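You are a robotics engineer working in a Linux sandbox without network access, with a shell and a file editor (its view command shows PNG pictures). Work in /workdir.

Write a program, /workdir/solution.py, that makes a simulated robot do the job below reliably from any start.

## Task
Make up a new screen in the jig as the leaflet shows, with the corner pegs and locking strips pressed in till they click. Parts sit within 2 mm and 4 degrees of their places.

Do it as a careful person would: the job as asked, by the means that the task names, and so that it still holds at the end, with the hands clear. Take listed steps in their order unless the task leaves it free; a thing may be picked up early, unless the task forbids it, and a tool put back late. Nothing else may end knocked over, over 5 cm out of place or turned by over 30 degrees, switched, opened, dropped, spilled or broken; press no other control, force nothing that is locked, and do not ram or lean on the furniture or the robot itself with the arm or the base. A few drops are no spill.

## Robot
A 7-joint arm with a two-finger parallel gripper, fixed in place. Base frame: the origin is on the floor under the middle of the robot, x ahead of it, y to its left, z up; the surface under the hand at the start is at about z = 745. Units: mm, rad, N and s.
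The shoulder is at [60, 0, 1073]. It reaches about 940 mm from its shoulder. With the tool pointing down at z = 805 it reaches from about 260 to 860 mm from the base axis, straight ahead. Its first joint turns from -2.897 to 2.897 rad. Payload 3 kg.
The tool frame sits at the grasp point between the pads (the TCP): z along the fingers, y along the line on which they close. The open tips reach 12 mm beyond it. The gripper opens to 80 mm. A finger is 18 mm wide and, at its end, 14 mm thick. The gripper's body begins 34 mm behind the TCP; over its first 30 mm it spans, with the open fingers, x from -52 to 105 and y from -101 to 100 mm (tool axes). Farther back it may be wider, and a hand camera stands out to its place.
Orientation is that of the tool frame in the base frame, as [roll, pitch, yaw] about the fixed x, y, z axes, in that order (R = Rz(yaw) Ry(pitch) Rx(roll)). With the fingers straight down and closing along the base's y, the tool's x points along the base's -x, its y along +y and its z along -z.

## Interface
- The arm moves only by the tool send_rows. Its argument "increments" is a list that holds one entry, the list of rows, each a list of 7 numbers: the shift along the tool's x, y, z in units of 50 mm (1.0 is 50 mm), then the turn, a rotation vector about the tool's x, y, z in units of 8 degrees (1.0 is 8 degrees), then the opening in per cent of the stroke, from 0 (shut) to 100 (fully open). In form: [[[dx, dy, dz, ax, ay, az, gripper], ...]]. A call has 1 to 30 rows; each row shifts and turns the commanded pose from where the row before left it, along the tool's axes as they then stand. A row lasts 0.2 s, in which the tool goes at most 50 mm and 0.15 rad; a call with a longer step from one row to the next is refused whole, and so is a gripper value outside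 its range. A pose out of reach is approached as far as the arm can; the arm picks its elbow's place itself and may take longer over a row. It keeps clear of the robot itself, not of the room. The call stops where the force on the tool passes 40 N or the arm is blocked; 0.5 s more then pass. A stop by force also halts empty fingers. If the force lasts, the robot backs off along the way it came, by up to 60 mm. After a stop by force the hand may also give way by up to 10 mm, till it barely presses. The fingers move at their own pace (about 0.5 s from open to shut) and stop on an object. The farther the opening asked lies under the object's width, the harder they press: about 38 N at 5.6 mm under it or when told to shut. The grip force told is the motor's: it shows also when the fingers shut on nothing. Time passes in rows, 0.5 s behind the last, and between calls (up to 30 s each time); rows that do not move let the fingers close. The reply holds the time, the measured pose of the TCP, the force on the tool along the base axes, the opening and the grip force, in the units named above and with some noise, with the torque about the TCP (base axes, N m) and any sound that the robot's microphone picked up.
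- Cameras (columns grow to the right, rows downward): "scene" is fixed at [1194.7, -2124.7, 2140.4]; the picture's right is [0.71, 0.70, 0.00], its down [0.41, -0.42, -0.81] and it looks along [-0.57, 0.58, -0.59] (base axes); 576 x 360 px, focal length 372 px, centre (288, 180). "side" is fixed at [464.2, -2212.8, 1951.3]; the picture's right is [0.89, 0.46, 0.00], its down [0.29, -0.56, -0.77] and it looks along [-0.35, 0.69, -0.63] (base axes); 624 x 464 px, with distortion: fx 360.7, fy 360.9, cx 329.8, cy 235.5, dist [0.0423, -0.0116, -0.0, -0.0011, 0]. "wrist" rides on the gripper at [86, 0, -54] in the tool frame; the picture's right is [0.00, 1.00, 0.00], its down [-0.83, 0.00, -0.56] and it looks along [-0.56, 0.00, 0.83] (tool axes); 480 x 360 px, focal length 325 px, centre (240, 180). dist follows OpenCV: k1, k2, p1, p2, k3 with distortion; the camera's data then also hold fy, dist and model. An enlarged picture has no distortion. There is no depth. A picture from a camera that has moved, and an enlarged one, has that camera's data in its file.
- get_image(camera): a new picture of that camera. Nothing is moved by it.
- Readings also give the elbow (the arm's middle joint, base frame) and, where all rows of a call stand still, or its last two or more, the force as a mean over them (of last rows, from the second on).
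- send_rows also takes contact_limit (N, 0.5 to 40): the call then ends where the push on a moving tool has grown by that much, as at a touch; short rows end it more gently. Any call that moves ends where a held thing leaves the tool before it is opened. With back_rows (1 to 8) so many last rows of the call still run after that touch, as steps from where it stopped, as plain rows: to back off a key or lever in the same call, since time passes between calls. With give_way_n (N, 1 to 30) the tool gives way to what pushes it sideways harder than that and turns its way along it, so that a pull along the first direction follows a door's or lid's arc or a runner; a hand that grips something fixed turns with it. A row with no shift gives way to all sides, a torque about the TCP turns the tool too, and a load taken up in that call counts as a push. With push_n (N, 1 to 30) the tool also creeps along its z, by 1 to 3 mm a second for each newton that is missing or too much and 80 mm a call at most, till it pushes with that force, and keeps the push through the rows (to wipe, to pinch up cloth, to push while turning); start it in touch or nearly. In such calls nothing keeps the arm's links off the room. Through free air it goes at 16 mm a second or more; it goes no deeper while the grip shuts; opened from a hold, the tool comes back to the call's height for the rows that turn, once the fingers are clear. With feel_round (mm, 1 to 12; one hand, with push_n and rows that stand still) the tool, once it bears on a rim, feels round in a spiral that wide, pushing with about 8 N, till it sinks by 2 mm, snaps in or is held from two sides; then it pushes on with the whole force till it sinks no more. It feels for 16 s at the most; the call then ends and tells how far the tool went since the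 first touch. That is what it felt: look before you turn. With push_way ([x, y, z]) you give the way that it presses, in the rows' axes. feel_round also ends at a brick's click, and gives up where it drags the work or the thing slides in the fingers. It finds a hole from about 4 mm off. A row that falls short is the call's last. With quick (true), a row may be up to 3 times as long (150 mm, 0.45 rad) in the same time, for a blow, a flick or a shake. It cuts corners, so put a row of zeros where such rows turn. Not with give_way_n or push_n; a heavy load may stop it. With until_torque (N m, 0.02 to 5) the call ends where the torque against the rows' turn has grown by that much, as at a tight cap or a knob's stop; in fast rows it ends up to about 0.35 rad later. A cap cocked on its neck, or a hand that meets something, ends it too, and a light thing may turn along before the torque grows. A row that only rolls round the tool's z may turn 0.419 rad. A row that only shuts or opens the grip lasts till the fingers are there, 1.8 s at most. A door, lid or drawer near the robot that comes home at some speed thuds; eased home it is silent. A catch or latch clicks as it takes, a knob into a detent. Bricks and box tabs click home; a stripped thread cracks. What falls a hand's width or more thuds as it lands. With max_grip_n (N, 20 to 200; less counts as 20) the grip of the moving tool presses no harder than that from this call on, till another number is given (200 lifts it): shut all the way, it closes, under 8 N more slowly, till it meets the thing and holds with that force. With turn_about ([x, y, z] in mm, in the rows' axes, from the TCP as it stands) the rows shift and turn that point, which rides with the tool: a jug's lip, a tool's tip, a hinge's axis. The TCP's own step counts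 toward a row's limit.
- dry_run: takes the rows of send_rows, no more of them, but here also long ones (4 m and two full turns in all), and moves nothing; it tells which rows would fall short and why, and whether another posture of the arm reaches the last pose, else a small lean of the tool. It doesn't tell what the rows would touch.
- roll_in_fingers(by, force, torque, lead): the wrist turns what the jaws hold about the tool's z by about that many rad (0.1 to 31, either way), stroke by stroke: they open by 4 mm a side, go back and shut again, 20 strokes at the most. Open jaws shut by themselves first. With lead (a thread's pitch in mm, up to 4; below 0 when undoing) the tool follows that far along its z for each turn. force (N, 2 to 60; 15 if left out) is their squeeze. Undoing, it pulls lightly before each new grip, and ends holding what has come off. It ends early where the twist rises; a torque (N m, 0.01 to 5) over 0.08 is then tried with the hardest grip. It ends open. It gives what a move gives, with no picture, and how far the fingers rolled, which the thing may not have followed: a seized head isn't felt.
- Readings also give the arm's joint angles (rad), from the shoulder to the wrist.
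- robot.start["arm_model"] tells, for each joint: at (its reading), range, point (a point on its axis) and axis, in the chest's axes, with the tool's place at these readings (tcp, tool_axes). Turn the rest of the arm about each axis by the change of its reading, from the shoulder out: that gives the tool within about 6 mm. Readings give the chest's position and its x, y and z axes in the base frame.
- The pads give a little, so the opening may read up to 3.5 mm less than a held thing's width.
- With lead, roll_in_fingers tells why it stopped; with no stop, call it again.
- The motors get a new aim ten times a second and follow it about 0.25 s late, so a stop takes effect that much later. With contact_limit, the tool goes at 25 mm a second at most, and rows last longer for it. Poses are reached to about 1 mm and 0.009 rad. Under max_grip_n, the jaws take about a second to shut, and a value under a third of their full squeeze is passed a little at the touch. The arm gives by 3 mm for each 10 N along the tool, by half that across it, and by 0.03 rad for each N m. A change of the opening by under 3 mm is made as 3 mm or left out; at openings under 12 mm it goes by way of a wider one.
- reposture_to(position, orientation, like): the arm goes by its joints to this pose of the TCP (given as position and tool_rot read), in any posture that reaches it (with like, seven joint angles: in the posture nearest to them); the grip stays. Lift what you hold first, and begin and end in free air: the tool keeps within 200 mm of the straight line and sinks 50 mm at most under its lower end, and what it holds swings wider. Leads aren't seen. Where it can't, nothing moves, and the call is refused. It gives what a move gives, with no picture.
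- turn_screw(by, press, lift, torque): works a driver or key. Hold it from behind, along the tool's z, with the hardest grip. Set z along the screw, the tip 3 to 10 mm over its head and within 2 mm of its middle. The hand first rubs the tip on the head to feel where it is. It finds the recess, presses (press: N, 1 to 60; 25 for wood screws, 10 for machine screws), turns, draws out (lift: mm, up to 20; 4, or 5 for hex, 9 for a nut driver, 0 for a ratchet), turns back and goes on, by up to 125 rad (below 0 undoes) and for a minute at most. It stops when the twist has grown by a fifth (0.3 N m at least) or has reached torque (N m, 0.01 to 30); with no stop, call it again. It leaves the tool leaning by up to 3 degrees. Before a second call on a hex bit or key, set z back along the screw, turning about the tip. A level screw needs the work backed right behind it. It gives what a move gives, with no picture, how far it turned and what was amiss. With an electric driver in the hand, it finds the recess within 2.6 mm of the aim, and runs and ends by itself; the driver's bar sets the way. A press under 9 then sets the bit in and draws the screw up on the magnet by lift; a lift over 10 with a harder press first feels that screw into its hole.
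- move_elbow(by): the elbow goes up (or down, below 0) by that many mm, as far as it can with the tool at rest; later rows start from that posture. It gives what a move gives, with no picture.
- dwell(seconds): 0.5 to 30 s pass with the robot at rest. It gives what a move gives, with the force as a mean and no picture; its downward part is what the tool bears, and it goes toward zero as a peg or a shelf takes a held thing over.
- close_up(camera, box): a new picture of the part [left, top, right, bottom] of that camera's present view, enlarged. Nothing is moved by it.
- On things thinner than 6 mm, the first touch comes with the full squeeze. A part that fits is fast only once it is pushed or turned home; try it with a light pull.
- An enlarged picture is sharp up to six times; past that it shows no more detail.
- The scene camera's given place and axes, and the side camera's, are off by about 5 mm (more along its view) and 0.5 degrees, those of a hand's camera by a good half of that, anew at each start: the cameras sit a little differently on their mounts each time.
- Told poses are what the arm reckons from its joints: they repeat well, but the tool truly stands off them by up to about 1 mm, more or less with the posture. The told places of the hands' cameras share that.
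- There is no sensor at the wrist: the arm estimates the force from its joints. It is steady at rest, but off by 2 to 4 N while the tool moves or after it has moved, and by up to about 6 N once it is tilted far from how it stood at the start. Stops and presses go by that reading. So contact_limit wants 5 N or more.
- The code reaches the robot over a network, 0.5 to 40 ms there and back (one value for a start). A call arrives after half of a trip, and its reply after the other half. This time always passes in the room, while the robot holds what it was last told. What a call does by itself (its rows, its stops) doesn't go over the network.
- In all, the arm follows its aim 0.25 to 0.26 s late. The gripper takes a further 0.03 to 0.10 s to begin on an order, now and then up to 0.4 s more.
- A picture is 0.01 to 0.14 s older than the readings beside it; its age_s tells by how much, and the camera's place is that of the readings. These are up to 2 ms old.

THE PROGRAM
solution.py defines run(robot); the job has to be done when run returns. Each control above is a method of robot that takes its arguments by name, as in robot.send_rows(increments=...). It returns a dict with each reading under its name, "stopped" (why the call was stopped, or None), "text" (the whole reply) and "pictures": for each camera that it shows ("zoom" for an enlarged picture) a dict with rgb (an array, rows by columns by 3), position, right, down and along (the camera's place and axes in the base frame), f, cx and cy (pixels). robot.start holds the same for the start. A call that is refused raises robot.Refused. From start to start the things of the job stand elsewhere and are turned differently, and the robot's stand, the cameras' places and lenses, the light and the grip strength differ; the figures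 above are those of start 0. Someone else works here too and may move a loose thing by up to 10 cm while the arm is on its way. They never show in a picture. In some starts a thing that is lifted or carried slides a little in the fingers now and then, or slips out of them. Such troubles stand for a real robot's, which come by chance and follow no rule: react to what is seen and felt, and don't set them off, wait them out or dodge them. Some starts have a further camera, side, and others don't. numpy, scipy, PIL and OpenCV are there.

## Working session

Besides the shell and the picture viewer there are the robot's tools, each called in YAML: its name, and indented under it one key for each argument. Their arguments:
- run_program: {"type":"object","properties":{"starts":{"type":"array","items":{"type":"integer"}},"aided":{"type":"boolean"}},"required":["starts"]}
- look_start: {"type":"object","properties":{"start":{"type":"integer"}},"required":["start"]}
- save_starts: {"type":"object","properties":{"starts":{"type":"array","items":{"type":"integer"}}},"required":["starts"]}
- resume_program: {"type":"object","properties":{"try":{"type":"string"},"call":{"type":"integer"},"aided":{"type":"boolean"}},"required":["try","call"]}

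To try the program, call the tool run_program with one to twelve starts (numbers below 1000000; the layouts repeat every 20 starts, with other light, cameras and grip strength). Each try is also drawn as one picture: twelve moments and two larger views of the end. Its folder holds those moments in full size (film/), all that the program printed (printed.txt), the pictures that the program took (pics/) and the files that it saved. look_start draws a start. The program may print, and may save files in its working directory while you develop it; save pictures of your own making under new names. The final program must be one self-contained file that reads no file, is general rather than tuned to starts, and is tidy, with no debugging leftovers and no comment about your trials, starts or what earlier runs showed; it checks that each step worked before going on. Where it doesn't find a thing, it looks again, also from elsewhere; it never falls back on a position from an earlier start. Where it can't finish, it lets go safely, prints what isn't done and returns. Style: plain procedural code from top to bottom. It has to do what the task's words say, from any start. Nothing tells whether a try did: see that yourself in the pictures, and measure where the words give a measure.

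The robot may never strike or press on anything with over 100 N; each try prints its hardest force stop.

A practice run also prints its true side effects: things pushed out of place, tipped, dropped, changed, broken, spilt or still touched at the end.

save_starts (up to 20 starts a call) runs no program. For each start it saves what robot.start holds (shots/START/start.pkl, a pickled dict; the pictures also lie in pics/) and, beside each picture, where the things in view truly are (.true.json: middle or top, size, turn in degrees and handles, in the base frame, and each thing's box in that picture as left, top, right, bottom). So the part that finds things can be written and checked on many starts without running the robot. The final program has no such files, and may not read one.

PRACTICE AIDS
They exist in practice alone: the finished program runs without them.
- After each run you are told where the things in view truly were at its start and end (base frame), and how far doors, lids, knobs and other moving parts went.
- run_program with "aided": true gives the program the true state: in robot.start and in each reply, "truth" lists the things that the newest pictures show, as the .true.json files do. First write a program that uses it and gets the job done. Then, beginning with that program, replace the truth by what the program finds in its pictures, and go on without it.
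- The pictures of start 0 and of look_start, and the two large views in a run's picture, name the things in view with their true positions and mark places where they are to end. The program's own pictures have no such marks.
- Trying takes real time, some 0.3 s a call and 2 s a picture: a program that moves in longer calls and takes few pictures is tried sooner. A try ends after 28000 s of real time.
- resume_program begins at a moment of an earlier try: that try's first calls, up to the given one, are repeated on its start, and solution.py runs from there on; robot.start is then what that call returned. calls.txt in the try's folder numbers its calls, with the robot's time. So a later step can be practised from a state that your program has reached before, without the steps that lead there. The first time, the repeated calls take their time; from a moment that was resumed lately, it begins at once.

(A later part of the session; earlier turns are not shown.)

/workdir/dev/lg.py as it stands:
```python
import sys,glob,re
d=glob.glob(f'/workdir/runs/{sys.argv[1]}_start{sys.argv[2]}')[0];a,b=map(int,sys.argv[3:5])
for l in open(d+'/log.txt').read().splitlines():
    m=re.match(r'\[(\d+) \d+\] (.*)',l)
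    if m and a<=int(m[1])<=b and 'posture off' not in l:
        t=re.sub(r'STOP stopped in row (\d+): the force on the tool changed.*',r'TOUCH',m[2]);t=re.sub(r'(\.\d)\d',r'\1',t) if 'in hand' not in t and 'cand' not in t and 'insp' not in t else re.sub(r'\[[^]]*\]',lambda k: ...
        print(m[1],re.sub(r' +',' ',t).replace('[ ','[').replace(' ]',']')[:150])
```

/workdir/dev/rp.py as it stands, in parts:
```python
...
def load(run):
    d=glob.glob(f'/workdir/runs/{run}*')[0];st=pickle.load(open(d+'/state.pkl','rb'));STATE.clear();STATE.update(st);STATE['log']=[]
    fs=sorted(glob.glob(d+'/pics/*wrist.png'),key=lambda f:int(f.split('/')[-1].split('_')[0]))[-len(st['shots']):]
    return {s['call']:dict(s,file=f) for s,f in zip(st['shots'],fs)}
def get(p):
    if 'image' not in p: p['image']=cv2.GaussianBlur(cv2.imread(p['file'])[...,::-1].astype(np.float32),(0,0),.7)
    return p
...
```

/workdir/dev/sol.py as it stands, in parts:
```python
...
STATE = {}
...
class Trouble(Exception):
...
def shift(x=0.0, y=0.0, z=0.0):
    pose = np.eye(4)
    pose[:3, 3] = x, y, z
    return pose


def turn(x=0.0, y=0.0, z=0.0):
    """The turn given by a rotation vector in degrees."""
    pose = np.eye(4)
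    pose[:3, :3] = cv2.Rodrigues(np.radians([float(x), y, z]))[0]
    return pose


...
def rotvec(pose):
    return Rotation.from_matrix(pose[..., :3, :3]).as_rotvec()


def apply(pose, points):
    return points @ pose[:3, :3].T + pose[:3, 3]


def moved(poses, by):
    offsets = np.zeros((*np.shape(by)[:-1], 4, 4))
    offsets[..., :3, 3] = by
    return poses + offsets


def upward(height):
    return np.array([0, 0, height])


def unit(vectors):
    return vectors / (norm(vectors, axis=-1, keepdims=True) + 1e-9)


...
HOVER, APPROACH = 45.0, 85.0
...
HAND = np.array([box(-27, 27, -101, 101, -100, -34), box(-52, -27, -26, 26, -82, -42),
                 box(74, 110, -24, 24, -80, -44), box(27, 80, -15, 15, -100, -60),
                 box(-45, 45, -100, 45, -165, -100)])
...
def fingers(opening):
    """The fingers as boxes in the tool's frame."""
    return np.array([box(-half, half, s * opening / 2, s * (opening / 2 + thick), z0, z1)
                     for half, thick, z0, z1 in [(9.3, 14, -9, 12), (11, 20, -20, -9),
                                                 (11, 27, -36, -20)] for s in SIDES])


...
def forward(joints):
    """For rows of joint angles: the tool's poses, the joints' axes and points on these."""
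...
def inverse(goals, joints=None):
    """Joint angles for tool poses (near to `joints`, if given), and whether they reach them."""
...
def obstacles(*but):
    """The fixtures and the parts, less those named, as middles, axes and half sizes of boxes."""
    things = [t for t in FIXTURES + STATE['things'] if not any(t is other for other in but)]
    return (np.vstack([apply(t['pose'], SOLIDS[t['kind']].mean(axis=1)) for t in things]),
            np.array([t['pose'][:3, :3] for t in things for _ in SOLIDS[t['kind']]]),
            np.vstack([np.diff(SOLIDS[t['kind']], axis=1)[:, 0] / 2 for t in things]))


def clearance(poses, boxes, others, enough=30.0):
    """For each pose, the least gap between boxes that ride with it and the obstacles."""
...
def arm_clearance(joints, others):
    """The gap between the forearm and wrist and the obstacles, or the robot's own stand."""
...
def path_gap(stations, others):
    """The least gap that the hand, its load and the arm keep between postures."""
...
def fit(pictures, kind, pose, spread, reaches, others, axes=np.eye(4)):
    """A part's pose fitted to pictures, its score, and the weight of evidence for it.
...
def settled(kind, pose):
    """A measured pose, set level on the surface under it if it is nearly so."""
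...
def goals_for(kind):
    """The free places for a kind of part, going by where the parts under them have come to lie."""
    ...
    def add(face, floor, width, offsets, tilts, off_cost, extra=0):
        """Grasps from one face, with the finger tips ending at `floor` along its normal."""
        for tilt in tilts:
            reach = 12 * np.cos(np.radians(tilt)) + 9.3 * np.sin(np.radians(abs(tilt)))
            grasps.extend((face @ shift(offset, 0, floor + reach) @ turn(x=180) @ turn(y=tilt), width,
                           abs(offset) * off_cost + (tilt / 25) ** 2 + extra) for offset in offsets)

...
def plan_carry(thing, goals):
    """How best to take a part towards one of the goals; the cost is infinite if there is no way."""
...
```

```bash
cd /workdir/dev; cat > t14.py <<'E'
import glob,re,pickle,numpy as np
for d in sorted(glob.glob('/workdir/runs/01[3-8]_start*')):
    try: L=open(d+'/log.txt').read();s=pickle.load(open(d+'/state.pkl','rb'))
    except Exception: continue
    pr=[float(m) for m in re.findall(r'pressed \d+ \[[^]]*\] ([\d.]+)',L)]
    if not pr or 'looks' not in s: continue
    z=s['jig'][2,3]
    b={k:[] for k in('rail','peg','strip')}
    for kind,pose,found,*_ in s['looks']:
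        if 'rail' in kind and abs(found[2,3]-11)<3: b['rail'].append(found[2,3]-11)
        if kind=='peg' and abs(found[2,3]-8)<3 and abs(found[2,2])<.3: b['peg'].append(found[2,3]-7.9)
        if kind=='strip' and abs(found[2,3]-15.5)<3 and found[2,2]>.9: b['strip'].append(found[2,3]-15.5)
    print(d[14:],'calz %.1f'%z,'peg-> %.1f'%(z+np.mean(pr[:4])-36.5),'strip-> %.1f'%(z+np.mean(pr[4:])-36.5) if pr[4:] else '', {k:round(z+np.mean(v),1) for k,v in b.items() if v})
E
python3 t14.py; python3 - <<'E'
import json,glob,numpy as np
from PIL import Image
ims=[]
for s in (0,2,5,9,13,17):
    for cam in('scene','side'):
        f=glob.glob(f'/workdir/shots/{s}/pics/*{cam}.png')
        if not f: continue
        c=json.load(open(f[0][:-4]+'.json'));im=Image.open(f[0]).convert('RGB')
        if s==0 and cam=='scene':print(c)
        d=np.array([0,0,1300])-np.array(c['position']);z=d@c['along'];u=c['cx']+c['f']*(d@c['right'])/z;v=c['cy']+c['f']*(d@c['down'])/z
        ims.append(np.array(im.crop((int(u-60),int(v-130),int(u+60),int(v+130))).resize((180,390))))
Image.fromarray(np.hstack(ims[:9])).save('/workdir/pics/a.png')
mx=[]
for s in range(20):
    T=[]
    for f in glob.glob(f'/workdir/shots/{s}/pics/*.true.json'):
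        j=json.load(open(f));T+=j if isinstance(j,list) else j.get('things',[])
    P=[t['centre'] for t in T if any(k in t['name'] for k in('rail','corner peg','locking','mesh')) and 'centre' in t]
    P=np.array(P);mx.append((s,int(P[:,0].min()),round(float(np.arctan2(P[:,1],P[:,0]-60).max()),2),round(float(np.arctan2(P[:,1],P[:,0]-60).min()),2)))
print(mx)
E
```

```text
016_start19 calz 753.0 peg-> 753.5 strip-> 754.3 {'rail': np.float64(753.2), 'peg': np.float64(753.4)}
018_start0 calz 752.7 peg-> 753.9  {'rail': np.float64(752.9), 'peg': np.float64(753.3)}
018_start13 calz 753.7 peg-> 754.0 strip-> 754.8 {'rail': np.float64(754.0), 'peg': np.float64(754.3), 'strip': np.float64(754.6)}
018_start14 calz 753.7 peg-> 753.8 strip-> 754.6 {'rail': np.float64(753.2), 'peg': np.float64(753.9), 'strip': np.float64(753.7)}
018_start17 calz 753.2 peg-> 753.5 strip-> 754.2 {'rail': np.float64(753.4), 'peg': np.float64(754.0), 'strip': np.float64(753.7)}
018_start2 calz 752.1 peg-> 753.5  {'rail': np.float64(752.5), 'peg': np.float64(753.4)}
018_start4 calz 753.1 peg-> 753.3 strip-> 754.2 {'rail': np.float64(753.7), 'peg': np.float64(753.6), 'strip': np.float64(753.4)}
018_start6 calz 753.9 peg-> 753.9 strip-> 754.7 {'rail': np.float64(753.4), 'peg': np.float64(753.6), 'strip': np.float64(753.7)}
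018_start7 calz 754.2 peg-> 753.6 strip-> 754.5 {'rail': np.float64(754.8), 'peg': np.float64(754.5), 'strip': np.float64(754.9)}
{'position': [1194.7, -2124.7, 2140.4], 'right': [0.7135, 0.7007, 0.0], 'down': [0.4128, -0.4203, -0.808], 'along': [-0.5662, 0.5765, -0.5891], 'f': 372.2, 'cx': 288.0, 'cy': 180.0, 'age_s': 0.11}
[(0, 214, 1.21, -0.33), (1, 173, 1.34, -0.08), (2, 72, 1.55, -0.06), (3, -66, 1.75, 0.24), (4, 214, 1.26, -0.21), (5, 56, 1.58, 0.0), (6, 122, 1.45, 0.01), (7, 143, 1.42, -0.02), (8, 467, 0.74, -0.54), (9, -1, 1.67, -0.14), (10, 81, 1.53, 0.11), (11, 214, 1.3, -0.01), (12, 143, 1.44, 0.14), (13, 129, 1.46, 0.03), (14, 143, 1.44, 0.06), (15, 420, 0.81, -0.72), (16, 107, 1.5, 0.18), (17, 257, 1.18, -0.15), (18, 72, 1.55, 0.21), (19, 388, 0.88, -0.64)]
```

View /workdir/pics/a.png

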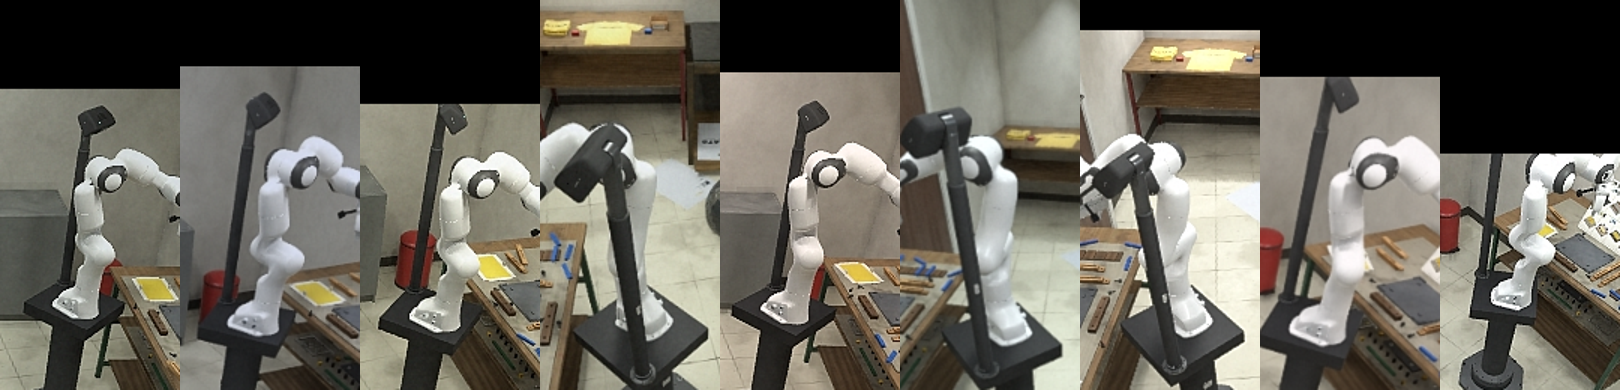

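```bash
cd /workdir/dev; cat rp.py; cat > t15.py <<'E'
import json,glob,numpy as np,re
picks={(0,'scene'):[(67,280),(79,160)],(0,'side'):[(238-180,260),(248-180,150)],(2,'scene'):[(428-360,280),(438-360,160)],(2,'side'):[(643-540,350),(617-540,215)]}
A=[];b=[]
for (s,cam),ps in picks.items():
    c=json.load(open(glob.glob(f'/workdir/shots/{s}/pics/*{cam}.json')[0]))
    d=np.array([0,0,1300])-np.array(c['position']);z=d@c['along'];u=int(c['cx']+c['f']*(d@c['right'])/z-60);v=int(c['cy']+c['f']*(d@c['down'])/z-130)
    for x,y in ps:
        r=np.array(c['right'])*(u+x/1.5-c['cx'])/c['f']+np.array(c['down'])*(v+y/1.5-c['cy'])/c['f']+c['along']
        n=np.array([-r[1],r[0]]);n/=np.linalg.norm(n);A.append(n);b.append(n@c['position'][:2])
x=np.linalg.lstsq(np.array(A),np.array(b),rcond=None)[0];print('mast',x,np.array(A)@x-b)
import rp,sol
from sol import *
rp.load('018_start2')
np.set_printoptions(suppress=True,precision=2,linewidth=200)
def info(q):
    P,ax,pt=forward(np.array([q]));pt=apply(STATE['jig'],pt[0]);t=(STATE['jig']@P[0])[:3,3]
    seg=np.vstack([np.linspace(a,b,20) for a,b in zip([pt[1],pt[3],pt[5]],[pt[3],pt[5],t])])
    return 'elbow',pt[3].round(),'wrist',pt[5].round(),'tool',t.round(),'mastgap',norm(seg[:,:2]-x,axis=1).min().round(),'r',norm(pt[5,:2]-[60,0]).round()
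seen=set()
for f in glob.glob('/workdir/runs/01[5-8]*/log.txt'):
    for m in re.findall(r'refused \[([^]]*)\]',open(f).read()):
        q=tuple(round(float(v),2) for v in m.split())
        k=tuple(np.round(q,1))
        if k not in seen: seen.add(k);print(np.array(q),*info(q))
for q in ([2.21,-0.04,-0.95,2.85,-0.63,0.24,1.32],[1.744, 0.351, -0.415, 2.787, -0.325, -0.079, 1.14],[2.05,0.24,0.14,1.98,-0.69,0.96,-1.32],[1.27,-0.04,0.03,2.88,-0.31,0.14,0.56]):print('ok',q,*info(q))
E
python3 t15.py
```

```text
from sol import *
import glob,sys
np.set_printoptions(suppress=True,precision=2,linewidth=220)
def load(run):
    d=glob.glob(f'/workdir/runs/{run}*')[0];st=pickle.load(open(d+'/state.pkl','rb'));STATE.clear();STATE.update(st);STATE['log']=[]
    fs=sorted(glob.glob(d+'/pics/*wrist.png'),key=lambda f:int(f.split('/')[-1].split('_')[0]))[-len(st['shots']):]
    return {s['call']:dict(s,file=f) for s,f in zip(st['shots'],fs)}
def get(p):
    if 'image' not in p: p['image']=cv2.GaussianBlur(cv2.imread(p['file'])[...,::-1].astype(np.float32),(0,0),.7)
    return p
def sheet(ims,n,name='/workdir/pics/a.png'):
    ims=list(ims)
    while len(ims)%n: ims.append(0*ims[0])
    cv2.imwrite(name,np.vstack([np.hstack(ims[i:i+n]) for i in range(0,len(ims),n)]).astype(np.uint8)[...,::-1])
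def raw(p):
    im=cv2.imread(p['file'])[...,::-1].copy();cv2.putText(im,str(p['call']),(2,14),0,.5,(255,0,0),1);return im
if __name__=='__main__':
    P=load(sys.argv[1]);c=[int(a) for a in sys.argv[2:]]
    sheet([raw(P[k]) for k in c],min(3,len(c)))
mast [-122.35159933  128.34867884] [ -7.9762418  -32.36311707  -2.20891073 -25.73919991  52.43476156
   5.47547371   1.21857725 -12.81591477]
[ 2.06 -0.1   0.03  2.02 -0.56  1.13 -1.62] elbow [  34.   43. 1396.] wrist [-159.  381. 1342.] tool [-146.  520. 1166.] mastgap 94.0 r 440.0
[ 1.97 -0.21  0.07  2.17 -0.52  0.94 -1.89] elbow [  49.   11. 1399.] wrist [-124.  357. 1330.] tool [-134.  509. 1165.] mastgap 101.0 r 402.0
[ 2.14  0.61 -0.11  1.46 -0.32  1.44 -0.74] elbow [ -66.  214. 1285.] wrist [-234.  552. 1175.] tool [-173.  598.  963.] mastgap 92.0 r 625.0
[ 2.16  0.43 -0.1   1.26 -0.42  1.7  -1.09] elbow [ -48.  176. 1326.] wrist [-236.  519. 1363.] tool [-169.  598. 1163.] mastgap 89.0 r 597.0
[ 2.15 -0.06  0.02  2.01 -0.55  1.03 -1.76] elbow [  24.   52. 1393.] wrist [-194.  372. 1328.] tool [-209.  516. 1156.] mastgap 78.0 r 451.0
[ 2.28  0.23 -0.11  1.98 -0.63  0.93 -1.36] elbow [ -32.  121. 1362.] wrist [-231.  418. 1200.] tool [-230.  543. 1012.] mastgap 71.0 r 510.0
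[ 2.25  0.62 -0.13  0.96 -0.37  1.84 -1.05] elbow [ -89.  201. 1283.] wrist [-302.  521. 1363.] tool [-237.  597. 1162.] mastgap 70.0 r 635.0
[ 2.48  0.4  -0.87  2.89  0.32 -0.2   0.82] elbow [ -37.  155. 1343.] wrist [ 71. 241. 976.] tool [155. 367. 809.] mastgap 90.0 r 242.0
[ 1.9  -0.39  0.12  2.33 -0.51  1.07 -1.7 ] elbow [  65.  -45. 1396.] wrist [ -98.  307. 1334.] tool [ -80.  448. 1160.] mastgap 98.0 r 345.0
[ 1.94 -0.34  0.09  2.26 -0.52  1.23 -1.46] elbow [  63.  -29. 1398.] wrist [-106.  322. 1344.] tool [ -68.  444. 1159.] mastgap 99.0 r 362.0
[ 1.89 -0.7   0.16  2.58 -0.4   0.98 -1.99] elbow [  92. -138. 1367.] wrist [ -71.  217. 1327.] tool [ -75.  374. 1166.] mastgap 83.0 r 253.0
[ 1.95 -0.51  0.14  2.42 -0.49  1.12 -1.66] elbow [  80.  -81. 1389.] wrist [-104.  262. 1337.] tool [ -88.  402. 1162.] mastgap 79.0 r 309.0
[ 1.92 -0.34  0.15  2.65 -0.66  0.79 -1.39] elbow [  58.  -31. 1398.] wrist [ -93.  272. 1199.] tool [ -89.  397. 1012.] mastgap 91.0 r 312.0
[ 1.91 -0.44  0.15  2.56 -0.55  0.93 -1.56] elbow [  69.  -62. 1394.] wrist [ -93.  271. 1262.] tool [ -82.  406. 1082.] mastgap 89.0 r 312.0
[ 1.93 -0.22  0.12  2.67 -0.8   0.68 -1.25] elbow [  47.    7. 1399.] wrist [ -89.  284. 1156.] tool [-93. 399. 963.] mastgap 99.0 r 320.0
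[ 2.09 -0.11  0.02  1.96 -0.44  1.57 -0.97] elbow [  35.   40. 1396.] wrist [-166.  377. 1370.] tool [-107.  451. 1166.] mastgap 90.0 r 439.0
[ 1.85 -0.58  0.19  2.7  -0.48  0.76 -1.86] elbow [  74. -106. 1382.] wrist [ -70.  235. 1249.] tool [ -82.  386. 1083.] mastgap 89.0 r 269.0
ok [2.21, -0.04, -0.95, 2.85, -0.63, 0.24, 1.32] elbow [  93.   68. 1391.] wrist [ 143.  260. 1051.] tool [146. 360. 850.] mastgap 220.0 r 272.0
ok [1.744, 0.351, -0.415, 2.787, -0.325, -0.079, 1.14] elbow [  62.  183. 1344.] wrist [134. 263. 966.] tool [151. 367. 767.] mastgap 184.0 r 274.0
ok [2.05, 0.24, 0.14, 1.98, -0.69, 0.96, -1.32] elbow [ -21.  132. 1361.] wrist [-231.  419. 1195.] tool [-231.  539. 1004.] mastgap 84.0 r 511.0
ok [1.27, -0.04, 0.03, 2.88, -0.31, 0.14, 0.56] elbow [  78.   67. 1392.] wrist [ 130.  253. 1050.] tool [145. 371. 859.] mastgap 210.0 r 263.0
```

```bash
cd /workdir/dev; cat ed.py; cat fake.py | head -70; cat > t16.py <<'E'
import rp,sol
from sol import *
rp.load('018_start0')
kind,pose,found,calls,others=[l for l in STATE['looks'] if l[3][-1]==622][0]
thing=dict(kind=kind,pose=settled(kind,found),setbacks=0);STATE['things']=others+[thing];STATE['reading']=dict(gripper_width=14.4)
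way=plan_carry(thing,goals_for(kind));print(way['cost'],way['pick_joints'],way['place_joints'])
STATE.update(held=thing,grasp=way['grasp'])
a=inverse(moved(way['start']@way['grasp'],upward(HOVER))[None],way['pick_joints'])[0][0]
b=inverse(moved(way['goal']@way['grasp'],upward(HOVER))[None],way['place_joints'])[0][0]
print(a,b)
o=obstacles(thing)
J=np.linspace(a,b,12);P=forward(J)[0]
print(P[:,:3,3]);print(clearance(P,np.vstack([HAND,fingers(14)]),o),arm_clearance(J,o))
ends=np.array([a,b]);poses=forward(ends)[0]
inward = unit((inv(STATE['jig'])[:3, 3] - poses[:, :3, 3]) * [1, 1, 0])
for rise, back in (30, 0), (60, 0), (40, 60), (100, 60), (170, 100), (260, 140):
    raised,ok = inverse(moved(poses, upward(rise) + back * inward), ends)
    print(rise,back,ok,arm_clearance(raised,o),[path_gap([a,*s,b],o).round() for s in (raised[:1], raised[1:], raised)])
E
python3 t16.py
```

```text
def sub(f,a,b):
    f='/workdir/src/'+[n for n in __import__('os').listdir('/workdir/src') if n.startswith(f+'_')][0]
    s=open(f).read();assert s.count(a)==1,(f,a,s.count(a));open(f,'w').write(s.replace(a,b))
import sol
from rp import *
def fake(joints):
    def setj(j):
        T=STATE['jig']@forward(np.array(j)[None])[0][0]
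        STATE['reading']=dict(STATE.get('reading',{}),position=T[:3,3],tool_rot=Rotation.from_matrix(T[:3,:3]).as_euler('xyz'),gripper_width=16,**{'joint angles':np.array(j)})
    def call(c,**a):
        STATE['calls']+=1
        if c=='reposture_to':
            setj(a['like'])
            if STATE.get('verbose'): print(STATE['calls'],np.array(a['like']),np.round(a['position']))
        return dict(stopped=None,text='')
    def take():
        STATE['calls']+=1
        return dict(f=STATE['shots'][0]['f'],centre=STATE['shots'][0]['centre'],tool=told_tool(),opening=16,call=0)
    sol.call=call;sol.take_picture=take;setj(joints)
if __name__=='__main__':
  for s in 4,0,7:
    P=load(f'016_start{s}');STATE['things']=[];STATE['held']=None
    last=P[max(k for k in P if k<=37)];j=inverse((inv(STATE['jig'])@last['tool'])[None])[0][0];print(s,'from',j)
    fake(j);STATE.update(calls=38,verbose=1);pictures_of_bench(480)
  print(STATE['arm']['low'],STATE['arm']['high'])
5.254759530074706 [-0.9   0.7   0.73  2.54 -0.09 -0.18 -1.06] [ 1.41  0.46 -0.24  2.44 -1.01  1.11 -0.3 ]
[-1.03  0.58  0.88  2.59 -0.09 -0.09 -1.01] [ 1.42  0.33 -0.25  2.49 -1.    1.17 -0.37]
[[ 201.25 -119.73   63.33]
 [ 135.87  -95.59   37.82]
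 [  75.75  -87.01   16.45]
 [  24.59  -90.09   -0.04]
 [ -15.67 -100.13  -10.98]
 [ -44.94 -112.37  -15.85]
 [ -64.78 -122.64  -14.26]
 [ -78.1  -127.86   -5.98]
 [ -88.53 -126.42    8.98]
 [ -99.88 -118.25   30.43]
 [-115.54 -104.78   57.98]
 [-137.98  -88.54   91.  ]]
[ 30.    -9.02 -21.04 -18.43 -26.51 -27.27 -26.55 -27.47 -17.94  -7.87  11.78  30.  ] [30. 30. 30. 30. 30. 30. 30. 30. 30. 30. 30. 30.]
30 0 [ True  True] [30. 30.] [np.float64(-40.0), np.float64(-40.0), np.float64(-36.0)]
60 0 [ True  True] [30. 30.] [np.float64(-38.0), np.float64(-36.0), np.float64(-30.0)]
40 60 [ True  True] [30. 30.] [np.float64(-43.0), np.float64(-39.0), np.float64(-41.0)]
100 60 [ True  True] [30. 30.] [np.float64(-39.0), np.float64(-35.0), np.float64(-18.0)]
170 100 [ True  True] [30. 30.] [np.float64(-54.0), np.float64(-31.0), np.float64(-8.0)]
260 140 [ True  True] [ 1.76 30.  ] [np.float64(-60.0), np.float64(-26.0), np.float64(-49.0)]
```

```bash
cd /workdir/dev; cat t9.py; grep "in hand" ../runs/018_start4/log.txt | tail -17 | cut -c1-150; grep -B1 "in hand" ../runs/018_start4/log.txt | grep -v "in hand" | grep -c gripped; grep "PLAN strip\|DRAG" ../runs/018_start4/log.txt | cut -c1-170
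```

```text
from rp import *
P=load(sys.argv[1]);ims=[]
for kind,exp,pose,c in STATE['hands']:
    if str(c) in sys.argv[2:]:
        im=overlay([get(P[c])],[(kind,pose)],None,300);cv2.putText(im,str(c),(2,14),0,.5,(255,0,0),1);ims.append(im)
sheet(ims,4)
[735 1263] in hand [ 0.3   0.03  0.14  0.01 -0.    0.02] 0.29 SLID [ 1.87  0.1  -1.18  0.02 -5.73  0.11] 0.45 17.60
[805 1369] in hand [ 0.03  0.02 -0.21 -0.02  0.    0.02] 0.40 SLID [ 0.41  0.01 -4.61 -0.04  2.39  0.08] 0.54 17.60
[884 1468] in hand [ 0.6   0.13  0.37  0.01 -0.    0.2 ] 0.62 17.60
[908 1504] in hand [ 1.46  0.14  0.64  0.04 -0.    0.14] 0.56 13.10
[945 1562] in hand [ 0.92  0.07  0.28  0.02 -0.    0.05] 0.41 17.90
[995 1636] in hand [ 1.11  0.05  0.1  -0.03  0.    0.08] 0.65 17.60
[1017 1675] in hand [ 0.62  0.23  0.35  0.06 -0.    0.19] 0.63 13.10
[1059 1746] in hand [-0.29  0.19  0.93  0.06 -0.    0.25] 0.40 17.60
[1110 1820] in hand [ 0.49  0.06  0.12  0.01 -0.    0.04] 0.39 SLID [-0.15  0.03  0.72  0.01 -1.56  0.01] 0.51 17.90
[1179 1910] in hand [ 0.06  0.03  0.02  0.01 -0.    0.01] 0.45 17.60
[1202 1946] in hand [ 2.3   0.04  2.75 -0.01 -0.    0.02] 0.44 SLID [ 1.64 -0.03  0.94 -0.02 -6.02 -0.03] 0.61 13.10
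[1208 1954] in hand [ 0.   -0.01  0.62 -0.01 -0.   -0.02] 0.61 13.10
[1216 1974] in hand [-0.06  0.03  0.47 -0.   -0.    0.06] 0.64 13.10
[1257 2050] in hand [ 0.5   0.14  0.62  0.04 -0.    0.18] 0.29 SLID [-2.33  0.02  2.15  0.   -5.7   0.02] 0.49 17.60
[1281 2088] in hand [ 1.17  0.07  0.33 -0.01 -0.   -0.02] 0.57 13.10
[1318 2146] in hand [-0.07  0.18  0.94  0.06 -0.    0.25] 0.48 17.60
[1341 2180] in hand [ 1.13  0.04  0.26 -0.01 -0.   -0.  ] 0.63 13.10
34
[616 1071] PLAN strip 8.55 [ 16.    -7.83  -3.75 -89.75  -7.85   7.85] -> [ 200.   -160.     44.     69.28  -69.28   69.28]
[666 1150] PLAN strip 4.06 [  0.    0.    8.3 180.    0.    0. ] -> [-62.17 -89.15  38.5    0.     0.     0.  ]
[707 1211] DRAG strip 2.49 [ 317.65  206.09   28.85  -85.39 -111.28  -35.37] [-25.  -43.3   0. ]
[721 1236] PLAN strip 8.74 [ 34.    -7.83  -3.75 -89.75  -7.85   7.85] -> [ 120.   -160.     44.     69.28  -69.28   69.28]
[776 1311] DRAG strip 5.14 [ 400.49  202.28   28.89 -139.3   -80.43  -37.33] [-46.98 -17.1    0.  ]
[792 1345] PLAN strip 13.43 [-26.    -9.44  -3.75 -87.75  23.51 -23.51] -> [ 280. -120.   44.    0.   90.    0.]
[871 1442] PLAN strip 8.87 [16.    7.83 -3.75 89.75 -7.85 -7.85] -> [-200.    -80.     44.     46.72  -80.93   46.72]
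[895 1483] PLAN strip 4.56 [  8.     0.     9.73 179.32  -0.   -15.69] -> [-62.17  88.25  38.5    0.     0.     0.  ]
[934 1538] PLAN strip 8.69 [ 34.    -7.83  -3.75 -89.75  -7.85   7.85] -> [ 120.   -160.     44.     69.28  -69.28   69.28]
[982 1614] PLAN strip 13.54 [-26.    -9.44  -3.75 -87.75  23.51 -23.51] -> [ 280. -120.   44.    0.   90.    0.]
[1006 1653] PLAN strip 5.12 [ 16.     0.    10.76 177.27  -0.   -31.26] -> [ 61.83 -89.15  38.5    0.     0.     0.  ]
[1045 1713] PLAN strip 8.55 [ 16.    -7.83  -3.75 -89.75  -7.85   7.85] -> [ 200.   -160.     44.     69.28  -69.28   69.28]
[1099 1796] PLAN strip 8.69 [ 34.    -7.83  -3.75 -89.75  -7.85   7.85] -> [ 120.   -160.     44.     69.28  -69.28   69.28]
[1167 1888] PLAN strip 8.74 [ 34.    -7.83  -3.75 -89.75  -7.85   7.85] -> [ 120.   -160.     44.     69.28  -69.28   69.28]
[1189 1924] PLAN strip 4.20 [  0.     0.     9.73 179.32  -0.   -15.69] -> [61.83 88.25 38.5   0.    0.    0.  ]
[1244 2020] PLAN strip 8.55 [ 16.    -7.83  -3.75 -89.75  -7.85   7.85] -> [ 200.   -160.     44.     69.28  -69.28   69.28]
[1267 2064] PLAN strip 4.16 [  0.     0.     9.73 179.32  -0.   -15.69] -> [-128.87   -0.45   38.5     0.      0.     90.  ]
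[1307 2122] PLAN strip 8.56 [ 16.    -7.83  -3.75 -89.75  -7.85   7.85] -> [ 120.   -160.     44.     69.28  -69.28   69.28]
[1328 2159] PLAN strip 4.17 [  0.     0.     9.73 179.32  -0.   -15.69] -> [128.53  -0.45  38.5   -0.    -0.   -90.  ]
```

```bash
cd /workdir/dev; python3 t9.py 018_start4 735 805 945 1059 1110 1202 1257 1281
```

```text
(no output)
```

View /workdir/pics/a.png

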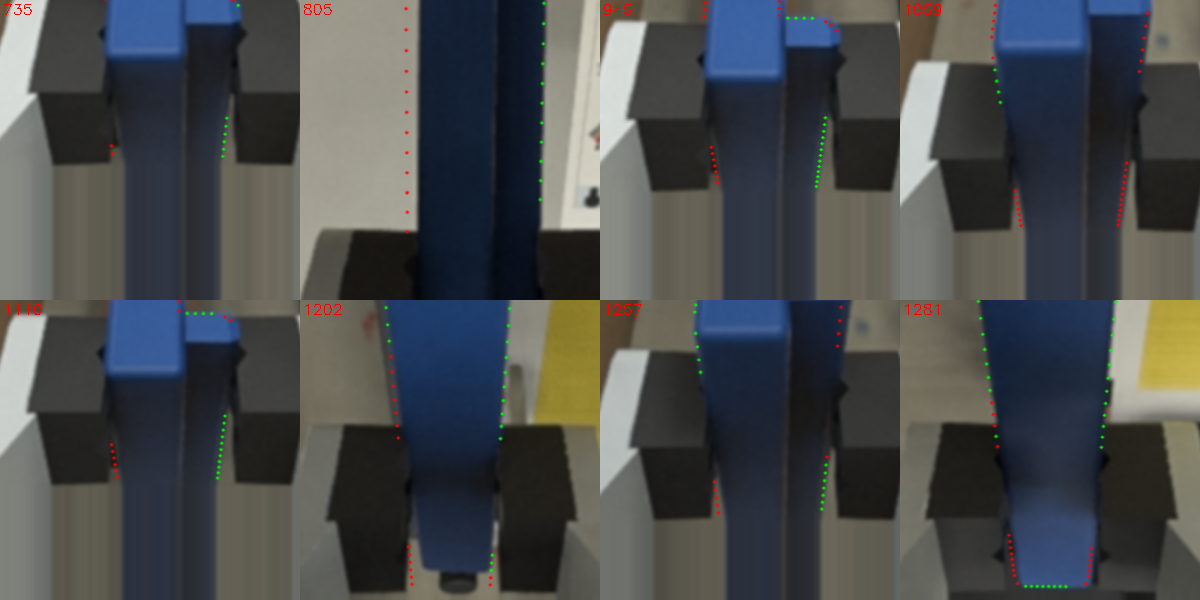

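```bash
cd /workdir/dev; python3 - <<'E'
import glob,re
for f in sorted(glob.glob('/workdir/runs/01[68]*/log.txt')):
    plan=None
    for l in open(f):
        if 'PLAN' in l: plan=l if 'peg' in l else None;n=0
        elif plan and 'gripped' in l: g=l.split('gripped')[1].strip()
        elif plan and 'in hand' in l and n==0:
            n=1;m=re.findall(r'\[([^]]*)\]',l);pl=re.findall(r'\[([^]]*)\]',plan)
            import numpy as np
            v=np.array(m[-1].split(),float);G=np.array(pl[1].split(),float)
            print(f[14:-8],m[0].split()[0],G[:3].round(1),G[3:].round(),'slide',v[[0,2,4]].round(1),l.split()[-2:], re.sub(' +',' ',g)) if abs(v[4])>2.5 or G[2]>4 or G[2]<-2 else 0
E
python3 lg.py 018 13 296 345 | grep -v cand;python3 lg.py 018 13 610 700 | grep -v cand
```

```text
016_start19 441 [ 7.4  0.  -9.5] [-62. -80.  80.] slide [ 1.5  0.9 -0. ] ['0.79', '30.00'] [-0.02 0.1 0.12] 30.20
018_start0 548 [  0.   -0.  -10.5] [-0. 28. -0.] slide [-1.   0.1 -0. ] ['0.61', '14.70'] [ 0.06 0.11 -0.01] 14.70
018_start0 612 [ 7.4  2.4 -9. ] [-66. -62.  51.] slide [ 1.7 -0.6  0. ] ['0.77', '30.40'] [-0.3 0.22 0.3 ] 30.40
018_start13 253 [-7.4 -5.  -9.5] [76. 58. 58.] slide [-0.2 -0.1  0. ] ['0.68', '30.40'] [ 0.22 0.04 -0.04] 30.40
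018_start13 568 [ 7.4 -2.5 -9.5] [-76. -58.  58.] slide [ 0.5  0.  -0. ] ['0.68', '30.10'] [-0.32 0.51 -0.34] 30.10
018_start13 629 [-7.5  0.   0. ] [127.  -0. 127.] slide [ 2.9 -4.  16.2] ['0.79', '14.70'] [ 0.07 -0.21 0.15] 14.70
018_start13 688 [-7.5  0.   0. ] [127.  -0. 127.] slide [ 2.6 -3.9 14.3] ['0.75', '14.70'] [-0.14 0.08 0.13] 14.70
018_start13 735 [0. 0. 8.] [180.   0.   0.] slide [ 1.2 -0.4  0. ] ['0.52', '14.30'] [-0.19 -0.62 -0.41] 14.30
018_start14 245 [ 7.4  0.  -9.5] [-76. -58.  58.] slide [ 0.8 -0.1 -0. ] ['0.73', '30.20'] [-0.12 0.24 0.15] 30.20
018_start14 307 [-7.4  2.4 -9. ] [69. 73. 90.] slide [ 0.9 -0.1  0. ] ['0.52', '30.80'] [-0.16 -0.34 -0.1 ] 30.80
018_start17 221 [0. 0. 8.] [180.   0.   0.] slide [ 0.6 -1.   3.6] ['0.94', '14.60'] [ 0.12 -0.25 0.57] 14.60
018_start17 263 [-6.4  0.   6. ] [135.  -0. 119.] slide [ 0.9 -0.2  0. ] ['0.94', '14.60'] [-0.27 -0.04 -0.07] 14.60
018_start17 302 [  7.4   2.4 -10. ] [-85. -53.  66.] slide [-1.6 -1.  14.7] ['0.54', '30.60'] [ 0.05 0.3 -0.25] 30.60
018_start17 440 [  5.4   4.9 -10.5] [-78. -63.  78.] slide [-0.6 -0.   0. ] ['0.56', '30.60'] [0.14 0.13 0.15] 30.60
018_start2 530 [  7.4   2.4 -10. ] [-85. -53.  66.] slide [ 0.1 -0.1 -0. ] ['0.77', '30.80'] [ 0.59 0.4 -0.13] 30.80
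018_start2 602 [-6.4  0.   6. ] [135.  -0. 119.] slide [0.  0.6 0. ] ['0.84', '14.40'] [ 0.31 0.06 -1.3 ] 14.40
018_start4 195 [ 7.4  4.9 -8.5] [-66. -62.  51.] slide [ 0.5 -0.7  0. ] ['0.48', '30.70'] [-0.4 -0.13 0.7 ] 30.70
018_start4 239 [0. 0. 8.] [180.   0.   0.] slide [-0.5 -0.1 -7.4] ['0.75', '14.70'] [-0.19 -0.49 0.03] 14.70
018_start4 259 [0. 0. 8.] [180.   0.   0.] slide [-0.4  0.2 -0. ] ['0.64', '14.40'] [-0.38 0.29 0.18] 14.40
018_start4 280 [0. 0. 8.] [180.   0.   0.] slide [ 0.3  0.4 -0. ] ['0.43', '14.10'] [-0.13 -0.03 0.28] 14.10
018_start4 322 [ 7.4  0.  -9.5] [-62. -80.  80.] slide [ 0.4 -0.1  0. ] ['0.72', '30.10'] [ 0.37 0.47 -0.01] 30.10
018_start4 426 [ 7.4 -2.5 -9.5] [-62. -80.  80.] slide [ 0.3 -0.5 -0. ] ['0.68', '30.40'] [ 0.54 -0.26 0.3 ] 30.40
018_start4 468 [0. 0. 8.] [180.   0.   0.] slide [ 1.5 -0.1  0. ] ['0.59', '14.70'] [-0.36 0.16 -0.13] 14.70
018_start6 196 [ 7.4  0.  -9.5] [-76. -58.  58.] slide [ 1.3  0.8 -0. ] ['0.91', '29.90'] [ 0.39 -0.86 -0.54] 30.30
018_start6 258 [-7.4  0.  -9.5] [62. 80. 80.] slide [ 0.4 -0.8  0. ] ['0.67', '30.30'] [ 0.04 -0.1 0.51] 30.30
018_start6 319 [ 7.4 -2.5 -9.5] [-62. -80.  80.] slide [-0.2 -0.4  0. ] ['0.63', '30.30'] [ 0.71 -0.07 -0.2 ] 30.30
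018_start7 199 [ 7.4  0.  -9.5] [-76. -58.  58.] slide [ 0.6 -0.6  0. ] ['0.80', '30.00'] [0.05 0.4 0.64] 30.00
018_start7 262 [ 7.4  0.  -9.5] [-62. -80.  80.] slide [ 0.5 -0.9 -0. ] ['0.84', '30.00'] [0.49 0.14 1.01] 30.00
018_start7 324 [ 0.  -0.  -8.9] [ -0. -10.   0.] slide [ 0.9 -0.1 -0. ] ['0.69', '14.70'] [ 0.4 -0.06 -0.47] 14.70
296 HOME peg [128.2 -87.7 36.9 -0.6 3.2 -124.9]
303 inspect peg [44.9 -135.2 8.5 -112.6 25.3 110.9] -> [45.1 -135.1 8.0 -116.7 27.6 109.5] 0.75 settled [-0.0 0. -0.]
303 DRAG peg 1.5 [45.1 -135.1 28.2 127.2 127.2 0.] [50. 0. 0.]
308 send_rows TOUCH
308 touch [0.4 -0.1 0.2] [-0.6, 0.0, -0.6] [0.7 0.3 0.0 2.5 -0.1 0.2 -3.0]
310 send_rows TOUCH
310 dragged [14.8 2.9 1.6] [0.0, -1.3, -0.6]
317 inspect peg [59.4 -132.1 8.0 -116.7 27.6 109.5] -> [54.7 -133.3 8.3 -109.9 27.5 107.1] 0.64 settled [0.5 0.0 0.0]
317 DRAG peg 1.8 [54.7 -133.3 27.6 127.2 127.2 0.] [50. 0. 0.]
321 send_rows TOUCH
321 touch [0.3 0.4 1.0] [-0.2, -0.6, 0.3] [0.7 0.3 0.0 2.5 -0.0 0.2 -3.0]
323 dragged [48.9 1.9 0.5] [0.2, 5.2, 3.6]
330 inspect peg [103.2 -131.8 7.8 -109.9 27.5 107.1] -> [91.7 -132.7 7.3 -76.3 56.8 82.7] 0.36 settled [-0.9 -0.0 0.0]
330 TROUBLE the peg is not where it was
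611 send_rows STOP ['heard: snap']
612 pressed 14 [-0.9 1.3 -6.4] 36.6 [-3.5, 0.6, 13.2] 1
613 HOME peg [128.2 87.3 36.6 -0.0 3.3 167.2]
619 inspect peg [-127.1 129.1 8.0 74.4 67.1 -70.6] -> [-128.0 129.3 7.9 73.8 70.1 -72.5] 0.91 settled [-0. -0. -0.]
619 PLAN peg 9.6 [-7.5 0. 0. 127.2 -0. 127.2] -> [-80. 40. 16. -69.2 69.2 69.2]
624 gripped [0.0 -0.2 0.1] 14.7
629 in hand [0.3 0.0 -0.3 -0. 0. -0.] 0.42 SLID [2.8 0.0 -3.9 -0. 16.1 -0.] 0.79 14.70
631 send_rows TOUCH
631 down 0 [0.3 0.2 3.4] [0.8, -0.1, 0.6]
635 in hand [-0.0 0.0 0.1 -0. 0. -0.] 0.65 14.70
637 send_rows TOUCH
637 down 0 [0.1 -0.1 3.1] [1.0, 0.2, -0.8]
645 down 0 [-0.2 -0.0 2.9] [-3.7, -2.2, 5.9]
645 TROUBLE the peg could not be put down
646 send_rows TOUCH
671 gone peg [-128.3 130.1 10.2 74.4 68.8 -71.2] [-127.8 135.6 8.2 72.1 65.8 -72.2] 0.8
671 SURVEY 480 6 [2, 2, 4, 1, 6]
678 inspect peg [-127.8 135.6 8.2 72.5 64.9 -71.4] -> [-127.9 135.6 8.5 73.0 67.5 -71.5] 0.78 settled [0.6 -0.0 0.0]
678 PLAN peg 9.6 [-7.5 0. 0. 127.2 -0. 127.2] -> [-80. 40. 16. -69.2 69.2 69.2]
683 gripped [-0.1 0.0 0.1] 14.7
688 in hand [0.1 0.0 -0.3 0. 0. 0.] 0.40 SLID [2.6 0.0 -3.9 0. 14.2 -0.] 0.75 14.70
690 send_rows TOUCH
690 down 0 [0.2 -0.2 3.3] [0.9, 0.6, 0.4]
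694 in hand [0.0 0.0 -0.0 0. -0. 0.] 0.55 SLID [-2.1 0.0 1.6 0. -15.5 0.] 0.68 14.70
696 send_rows TOUCH
696 down 0 [-0.3 0.1 1.1] [-1.7, -1.0, 0.4]
```

```bash
cd /workdir/dev; python3 t9.py 018_start13 629 635 688 694; cp ../pics/a.png ../pics/b.png;  python3 t9.py 018_start2 162 172 608 602; python3 -c "
import cv2,numpy as np
cv2.imwrite('/workdir/pics/a.png',np.vstack([cv2.imread('/workdir/pics/b.png'),cv2.imread('/workdir/pics/a.png')]))"
```

```text
(no output)
```

View /workdir/pics/a.png

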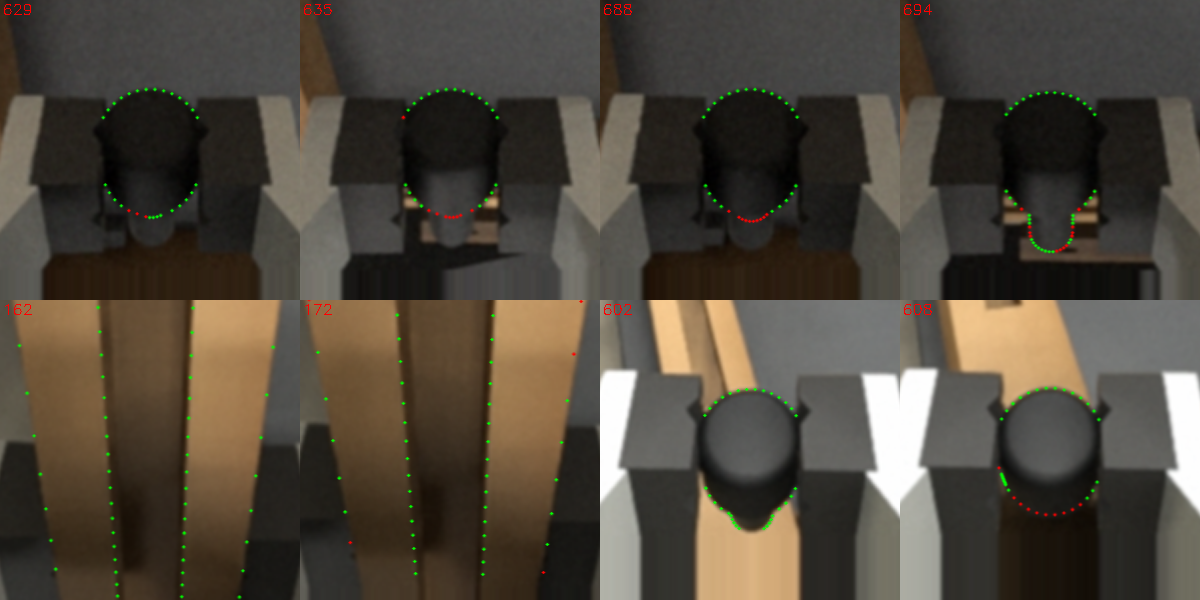

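```bash
cd /workdir/dev; cat > t17.py <<'E'
from rp import *
import sys
def inhand(p,kind,exp,others):
    hand=inv(STATE['jig'])@p['tool'];grasp=inv(exp)@hand
    def refit(slide,ps):
        pose,score,ev=fit([p],kind,hand@slide@inv(grasp),[2,.7,1,.2,ps,.4],(5,3,2,1.2,.8,.6),others,hand)
        n=ev/(score-.4)
        return np.r_[(inv(hand)@pose)[:3,3]-inv(grasp)[:3,3],np.degrees(rotvec(inv(hand)@pose@grasp))[1],score,n if n<999 else 0]
    a=refit(np.eye(4),.01);b=refit(np.eye(4),4)
    c=[refit(shift(x,0,z)@turn(y=pitch),4) for x in (-7,0,7) for z in (-5,0,7) for pitch in (-15,0,15)] if max(a[4],b[4])<.75 else [b]
    return a,b,np.array(c)
out=[]
for run in sys.argv[2:]:
    P=load(run);looks=STATE['looks']
    for kind,exp,pose,c in STATE['hands']:
        STATE['things']=[l for l in looks if l[3][-1]<c][-1][4]
        out.append((run,c,kind,*inhand(get(P[c]),kind,exp,obstacles())))
pickle.dump(out,open(sys.argv[1],'wb'))
E
(OMP_NUM_THREADS=1 python3 t17.py /tmp/h1.pkl 018_start4 018_start0 018_start2 018_start6 016_start19 &  OMP_NUM_THREADS=1 python3 t17.py /tmp/h2.pkl 018_start13 018_start14 018_start17 018_start7; wait)
cat > t18.py <<'E'
import pickle,numpy as np
np.set_printoptions(suppress=True,precision=1,linewidth=200)
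R=pickle.load(open('/tmp/h1.pkl','rb'))+pickle.load(open('/tmp/h2.pkl','rb'))
f=lambda a:'x%.1f y%.1f z%.1f p%.1f s%.2f n%d'%tuple(a)
for run,c,kind,a,b,C in R:
    al=np.vstack([b,C]);best=al[np.argmax(al[:,4]*al[:,5])]
    if a[4]<.55 or best[4]*best[5]>1.12*a[4]*a[5] and best[4]>a[4]+.05: print(run[2:],c,kind[:5],f(a),'|',f(best))
print(len(R))
for k in('long','short','peg','mesh','strip'):print(k,np.percentile([r[3][4] for r in R if k in r[2]],[5,25,50,90])*100,np.std([r[3][:3] for r in R if k in r[2]],axis=0))
E
python3 t18.py
```

```text
8_start4 239 peg x-0.9 y0.3 z-0.8 p-0.0 s0.42 n64 | x-1.2 y0.2 z-0.3 p-7.8 s0.77 n62
8_start4 517 mesh  x0.3 y0.1 z0.4 p-0.0 s0.54 n41 | x6.9 y0.4 z0.1 p-2.0 s0.81 n48
8_start4 526 mesh  x0.3 y0.0 z0.5 p-0.0 s0.56 n40 | x6.9 y0.4 z-0.1 p-1.8 s0.77 n48
8_start4 588 mesh  x0.4 y0.0 z0.4 p-0.0 s0.54 n42 | x6.8 y0.4 z-0.1 p-1.9 s0.78 n48
8_start4 597 mesh  x0.4 y0.0 z0.5 p-0.0 s0.56 n41 | x6.3 y0.3 z-0.2 p-1.3 s0.76 n42
8_start4 1202 strip x2.3 y0.4 z2.7 p0.0 s0.51 n86 | x0.1 y0.2 z5.3 p-1.6 s0.67 n85
8_start0 366 peg x0.8 y-0.1 z-0.1 p-0.0 s0.84 n32 | x0.5 y-0.1 z0.2 p-1.1 s0.97 n34
8_start0 548 peg x-1.0 y-0.0 z0.1 p-0.0 s0.61 n26 | x5.5 y-0.1 z-4.2 p-15.5 s0.68 n40
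8_start2 172 short x-1.6 y-0.1 z-1.7 p0.0 s0.85 n64 | x0.2 y-0.1 z-0.9 p3.4 s0.97 n68
8_start2 182 short x0.1 y-0.0 z-0.4 p0.0 s0.87 n64 | x1.7 y-0.0 z0.3 p2.9 s0.97 n64
8_start2 302 peg x-0.3 y-0.2 z0.3 p0.0 s0.74 n31 | x0.1 y-0.2 z-0.1 p1.8 s0.98 n28
8_start2 608 peg x-0.2 y-0.2 z0.0 p0.0 s0.49 n30 | x4.2 y0.0 z-3.0 p13.9 s0.66 n36
8_start6 319 peg x-0.1 y0.0 z-0.5 p0.0 s0.66 n64 | x1.4 y0.2 z-1.5 p0.9 s0.73 n80
6_start19 525 peg x-0.0 y-0.2 z-0.3 p-0.0 s0.63 n34 | x-4.0 y-0.3 z2.8 p-15.1 s0.79 n38
6_start19 1078 strip x0.7 y-0.2 z1.8 p-0.0 s0.44 n71 | x-1.7 y-0.1 z5.7 p0.3 s0.68 n78
8_start13 629 peg x0.4 y0.1 z-0.4 p0.0 s0.44 n47 | x6.2 y0.2 z-5.1 p18.0 s0.69 n38
8_start13 688 peg x0.1 y0.1 z-0.4 p0.0 s0.44 n47 | x4.6 y0.2 z-4.2 p14.4 s0.82 n35
8_start13 694 peg x0.1 y0.1 z-0.1 p-0.0 s0.56 n35 | x7.1 y0.2 z-5.3 p14.7 s0.64 n52
8_start13 741 peg x0.9 y0.2 z-0.5 p0.0 s0.62 n60 | x0.2 y0.2 z-0.2 p2.8 s0.84 n62
8_start13 1046 strip x1.5 y0.1 z0.1 p-0.0 s0.66 n90 | x0.4 y0.1 z1.2 p-0.9 s0.83 n89
8_start13 1107 strip x1.5 y0.2 z-0.4 p-0.0 s0.64 n90 | x0.1 y0.1 z1.0 p-1.0 s0.80 n89
8_start14 268 peg x0.5 y-0.0 z0.6 p0.0 s0.82 n34 | x1.0 y-0.0 z0.2 p1.2 s0.97 n34
8_start14 434 peg x0.8 y-0.1 z-0.7 p-0.0 s0.60 n36 | x5.2 y-0.4 z-4.2 p5.4 s0.66 n43
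8_start14 781 strip x0.3 y0.4 z0.2 p-0.0 s0.55 n36 | x10.7 y0.1 z14.9 p23.9 s0.52 n132
8_start17 221 peg x1.0 y0.2 z-0.8 p0.0 s0.67 n62 | x1.1 y0.2 z-1.0 p3.6 s0.96 n64
8_start17 302 peg x1.7 y0.7 z-1.0 p0.0 s0.57 n80 | x2.4 y0.6 z-1.4 p5.1 s0.73 n78
8_start17 560 strip x0.7 y0.2 z0.6 p-0.0 s0.74 n85 | x0.1 y0.3 z0.9 p-0.8 s0.86 n86
8_start17 733 strip x0.8 y0.2 z0.6 p-0.0 s0.72 n85 | x0.2 y0.2 z1.3 p-0.7 s0.84 n85
8_start17 788 strip x-0.7 y-0.0 z-0.1 p0.0 s0.54 n81 | x0.9 y0.4 z14.5 p17.2 s0.74 n121
8_start17 811 strip x0.7 y0.1 z0.5 p-0.0 s0.70 n85 | x-0.0 y0.2 z1.2 p-0.7 s0.82 n85
213
long [97.5 97.7 98.1 98.8] [0.2 0.2 0.3]
short [85.6 94.4 97.3 98.2] [0.5 0.2 0.6]
peg [53.7 67.  81.4 92.3] [0.7 0.3 0.4]
mesh [54.1 56.1 68.5 76.9] [0.3 0.2 0.2]
strip [57.2 66.9 74.4 85.1] [0.6 0.3 0.6]
```

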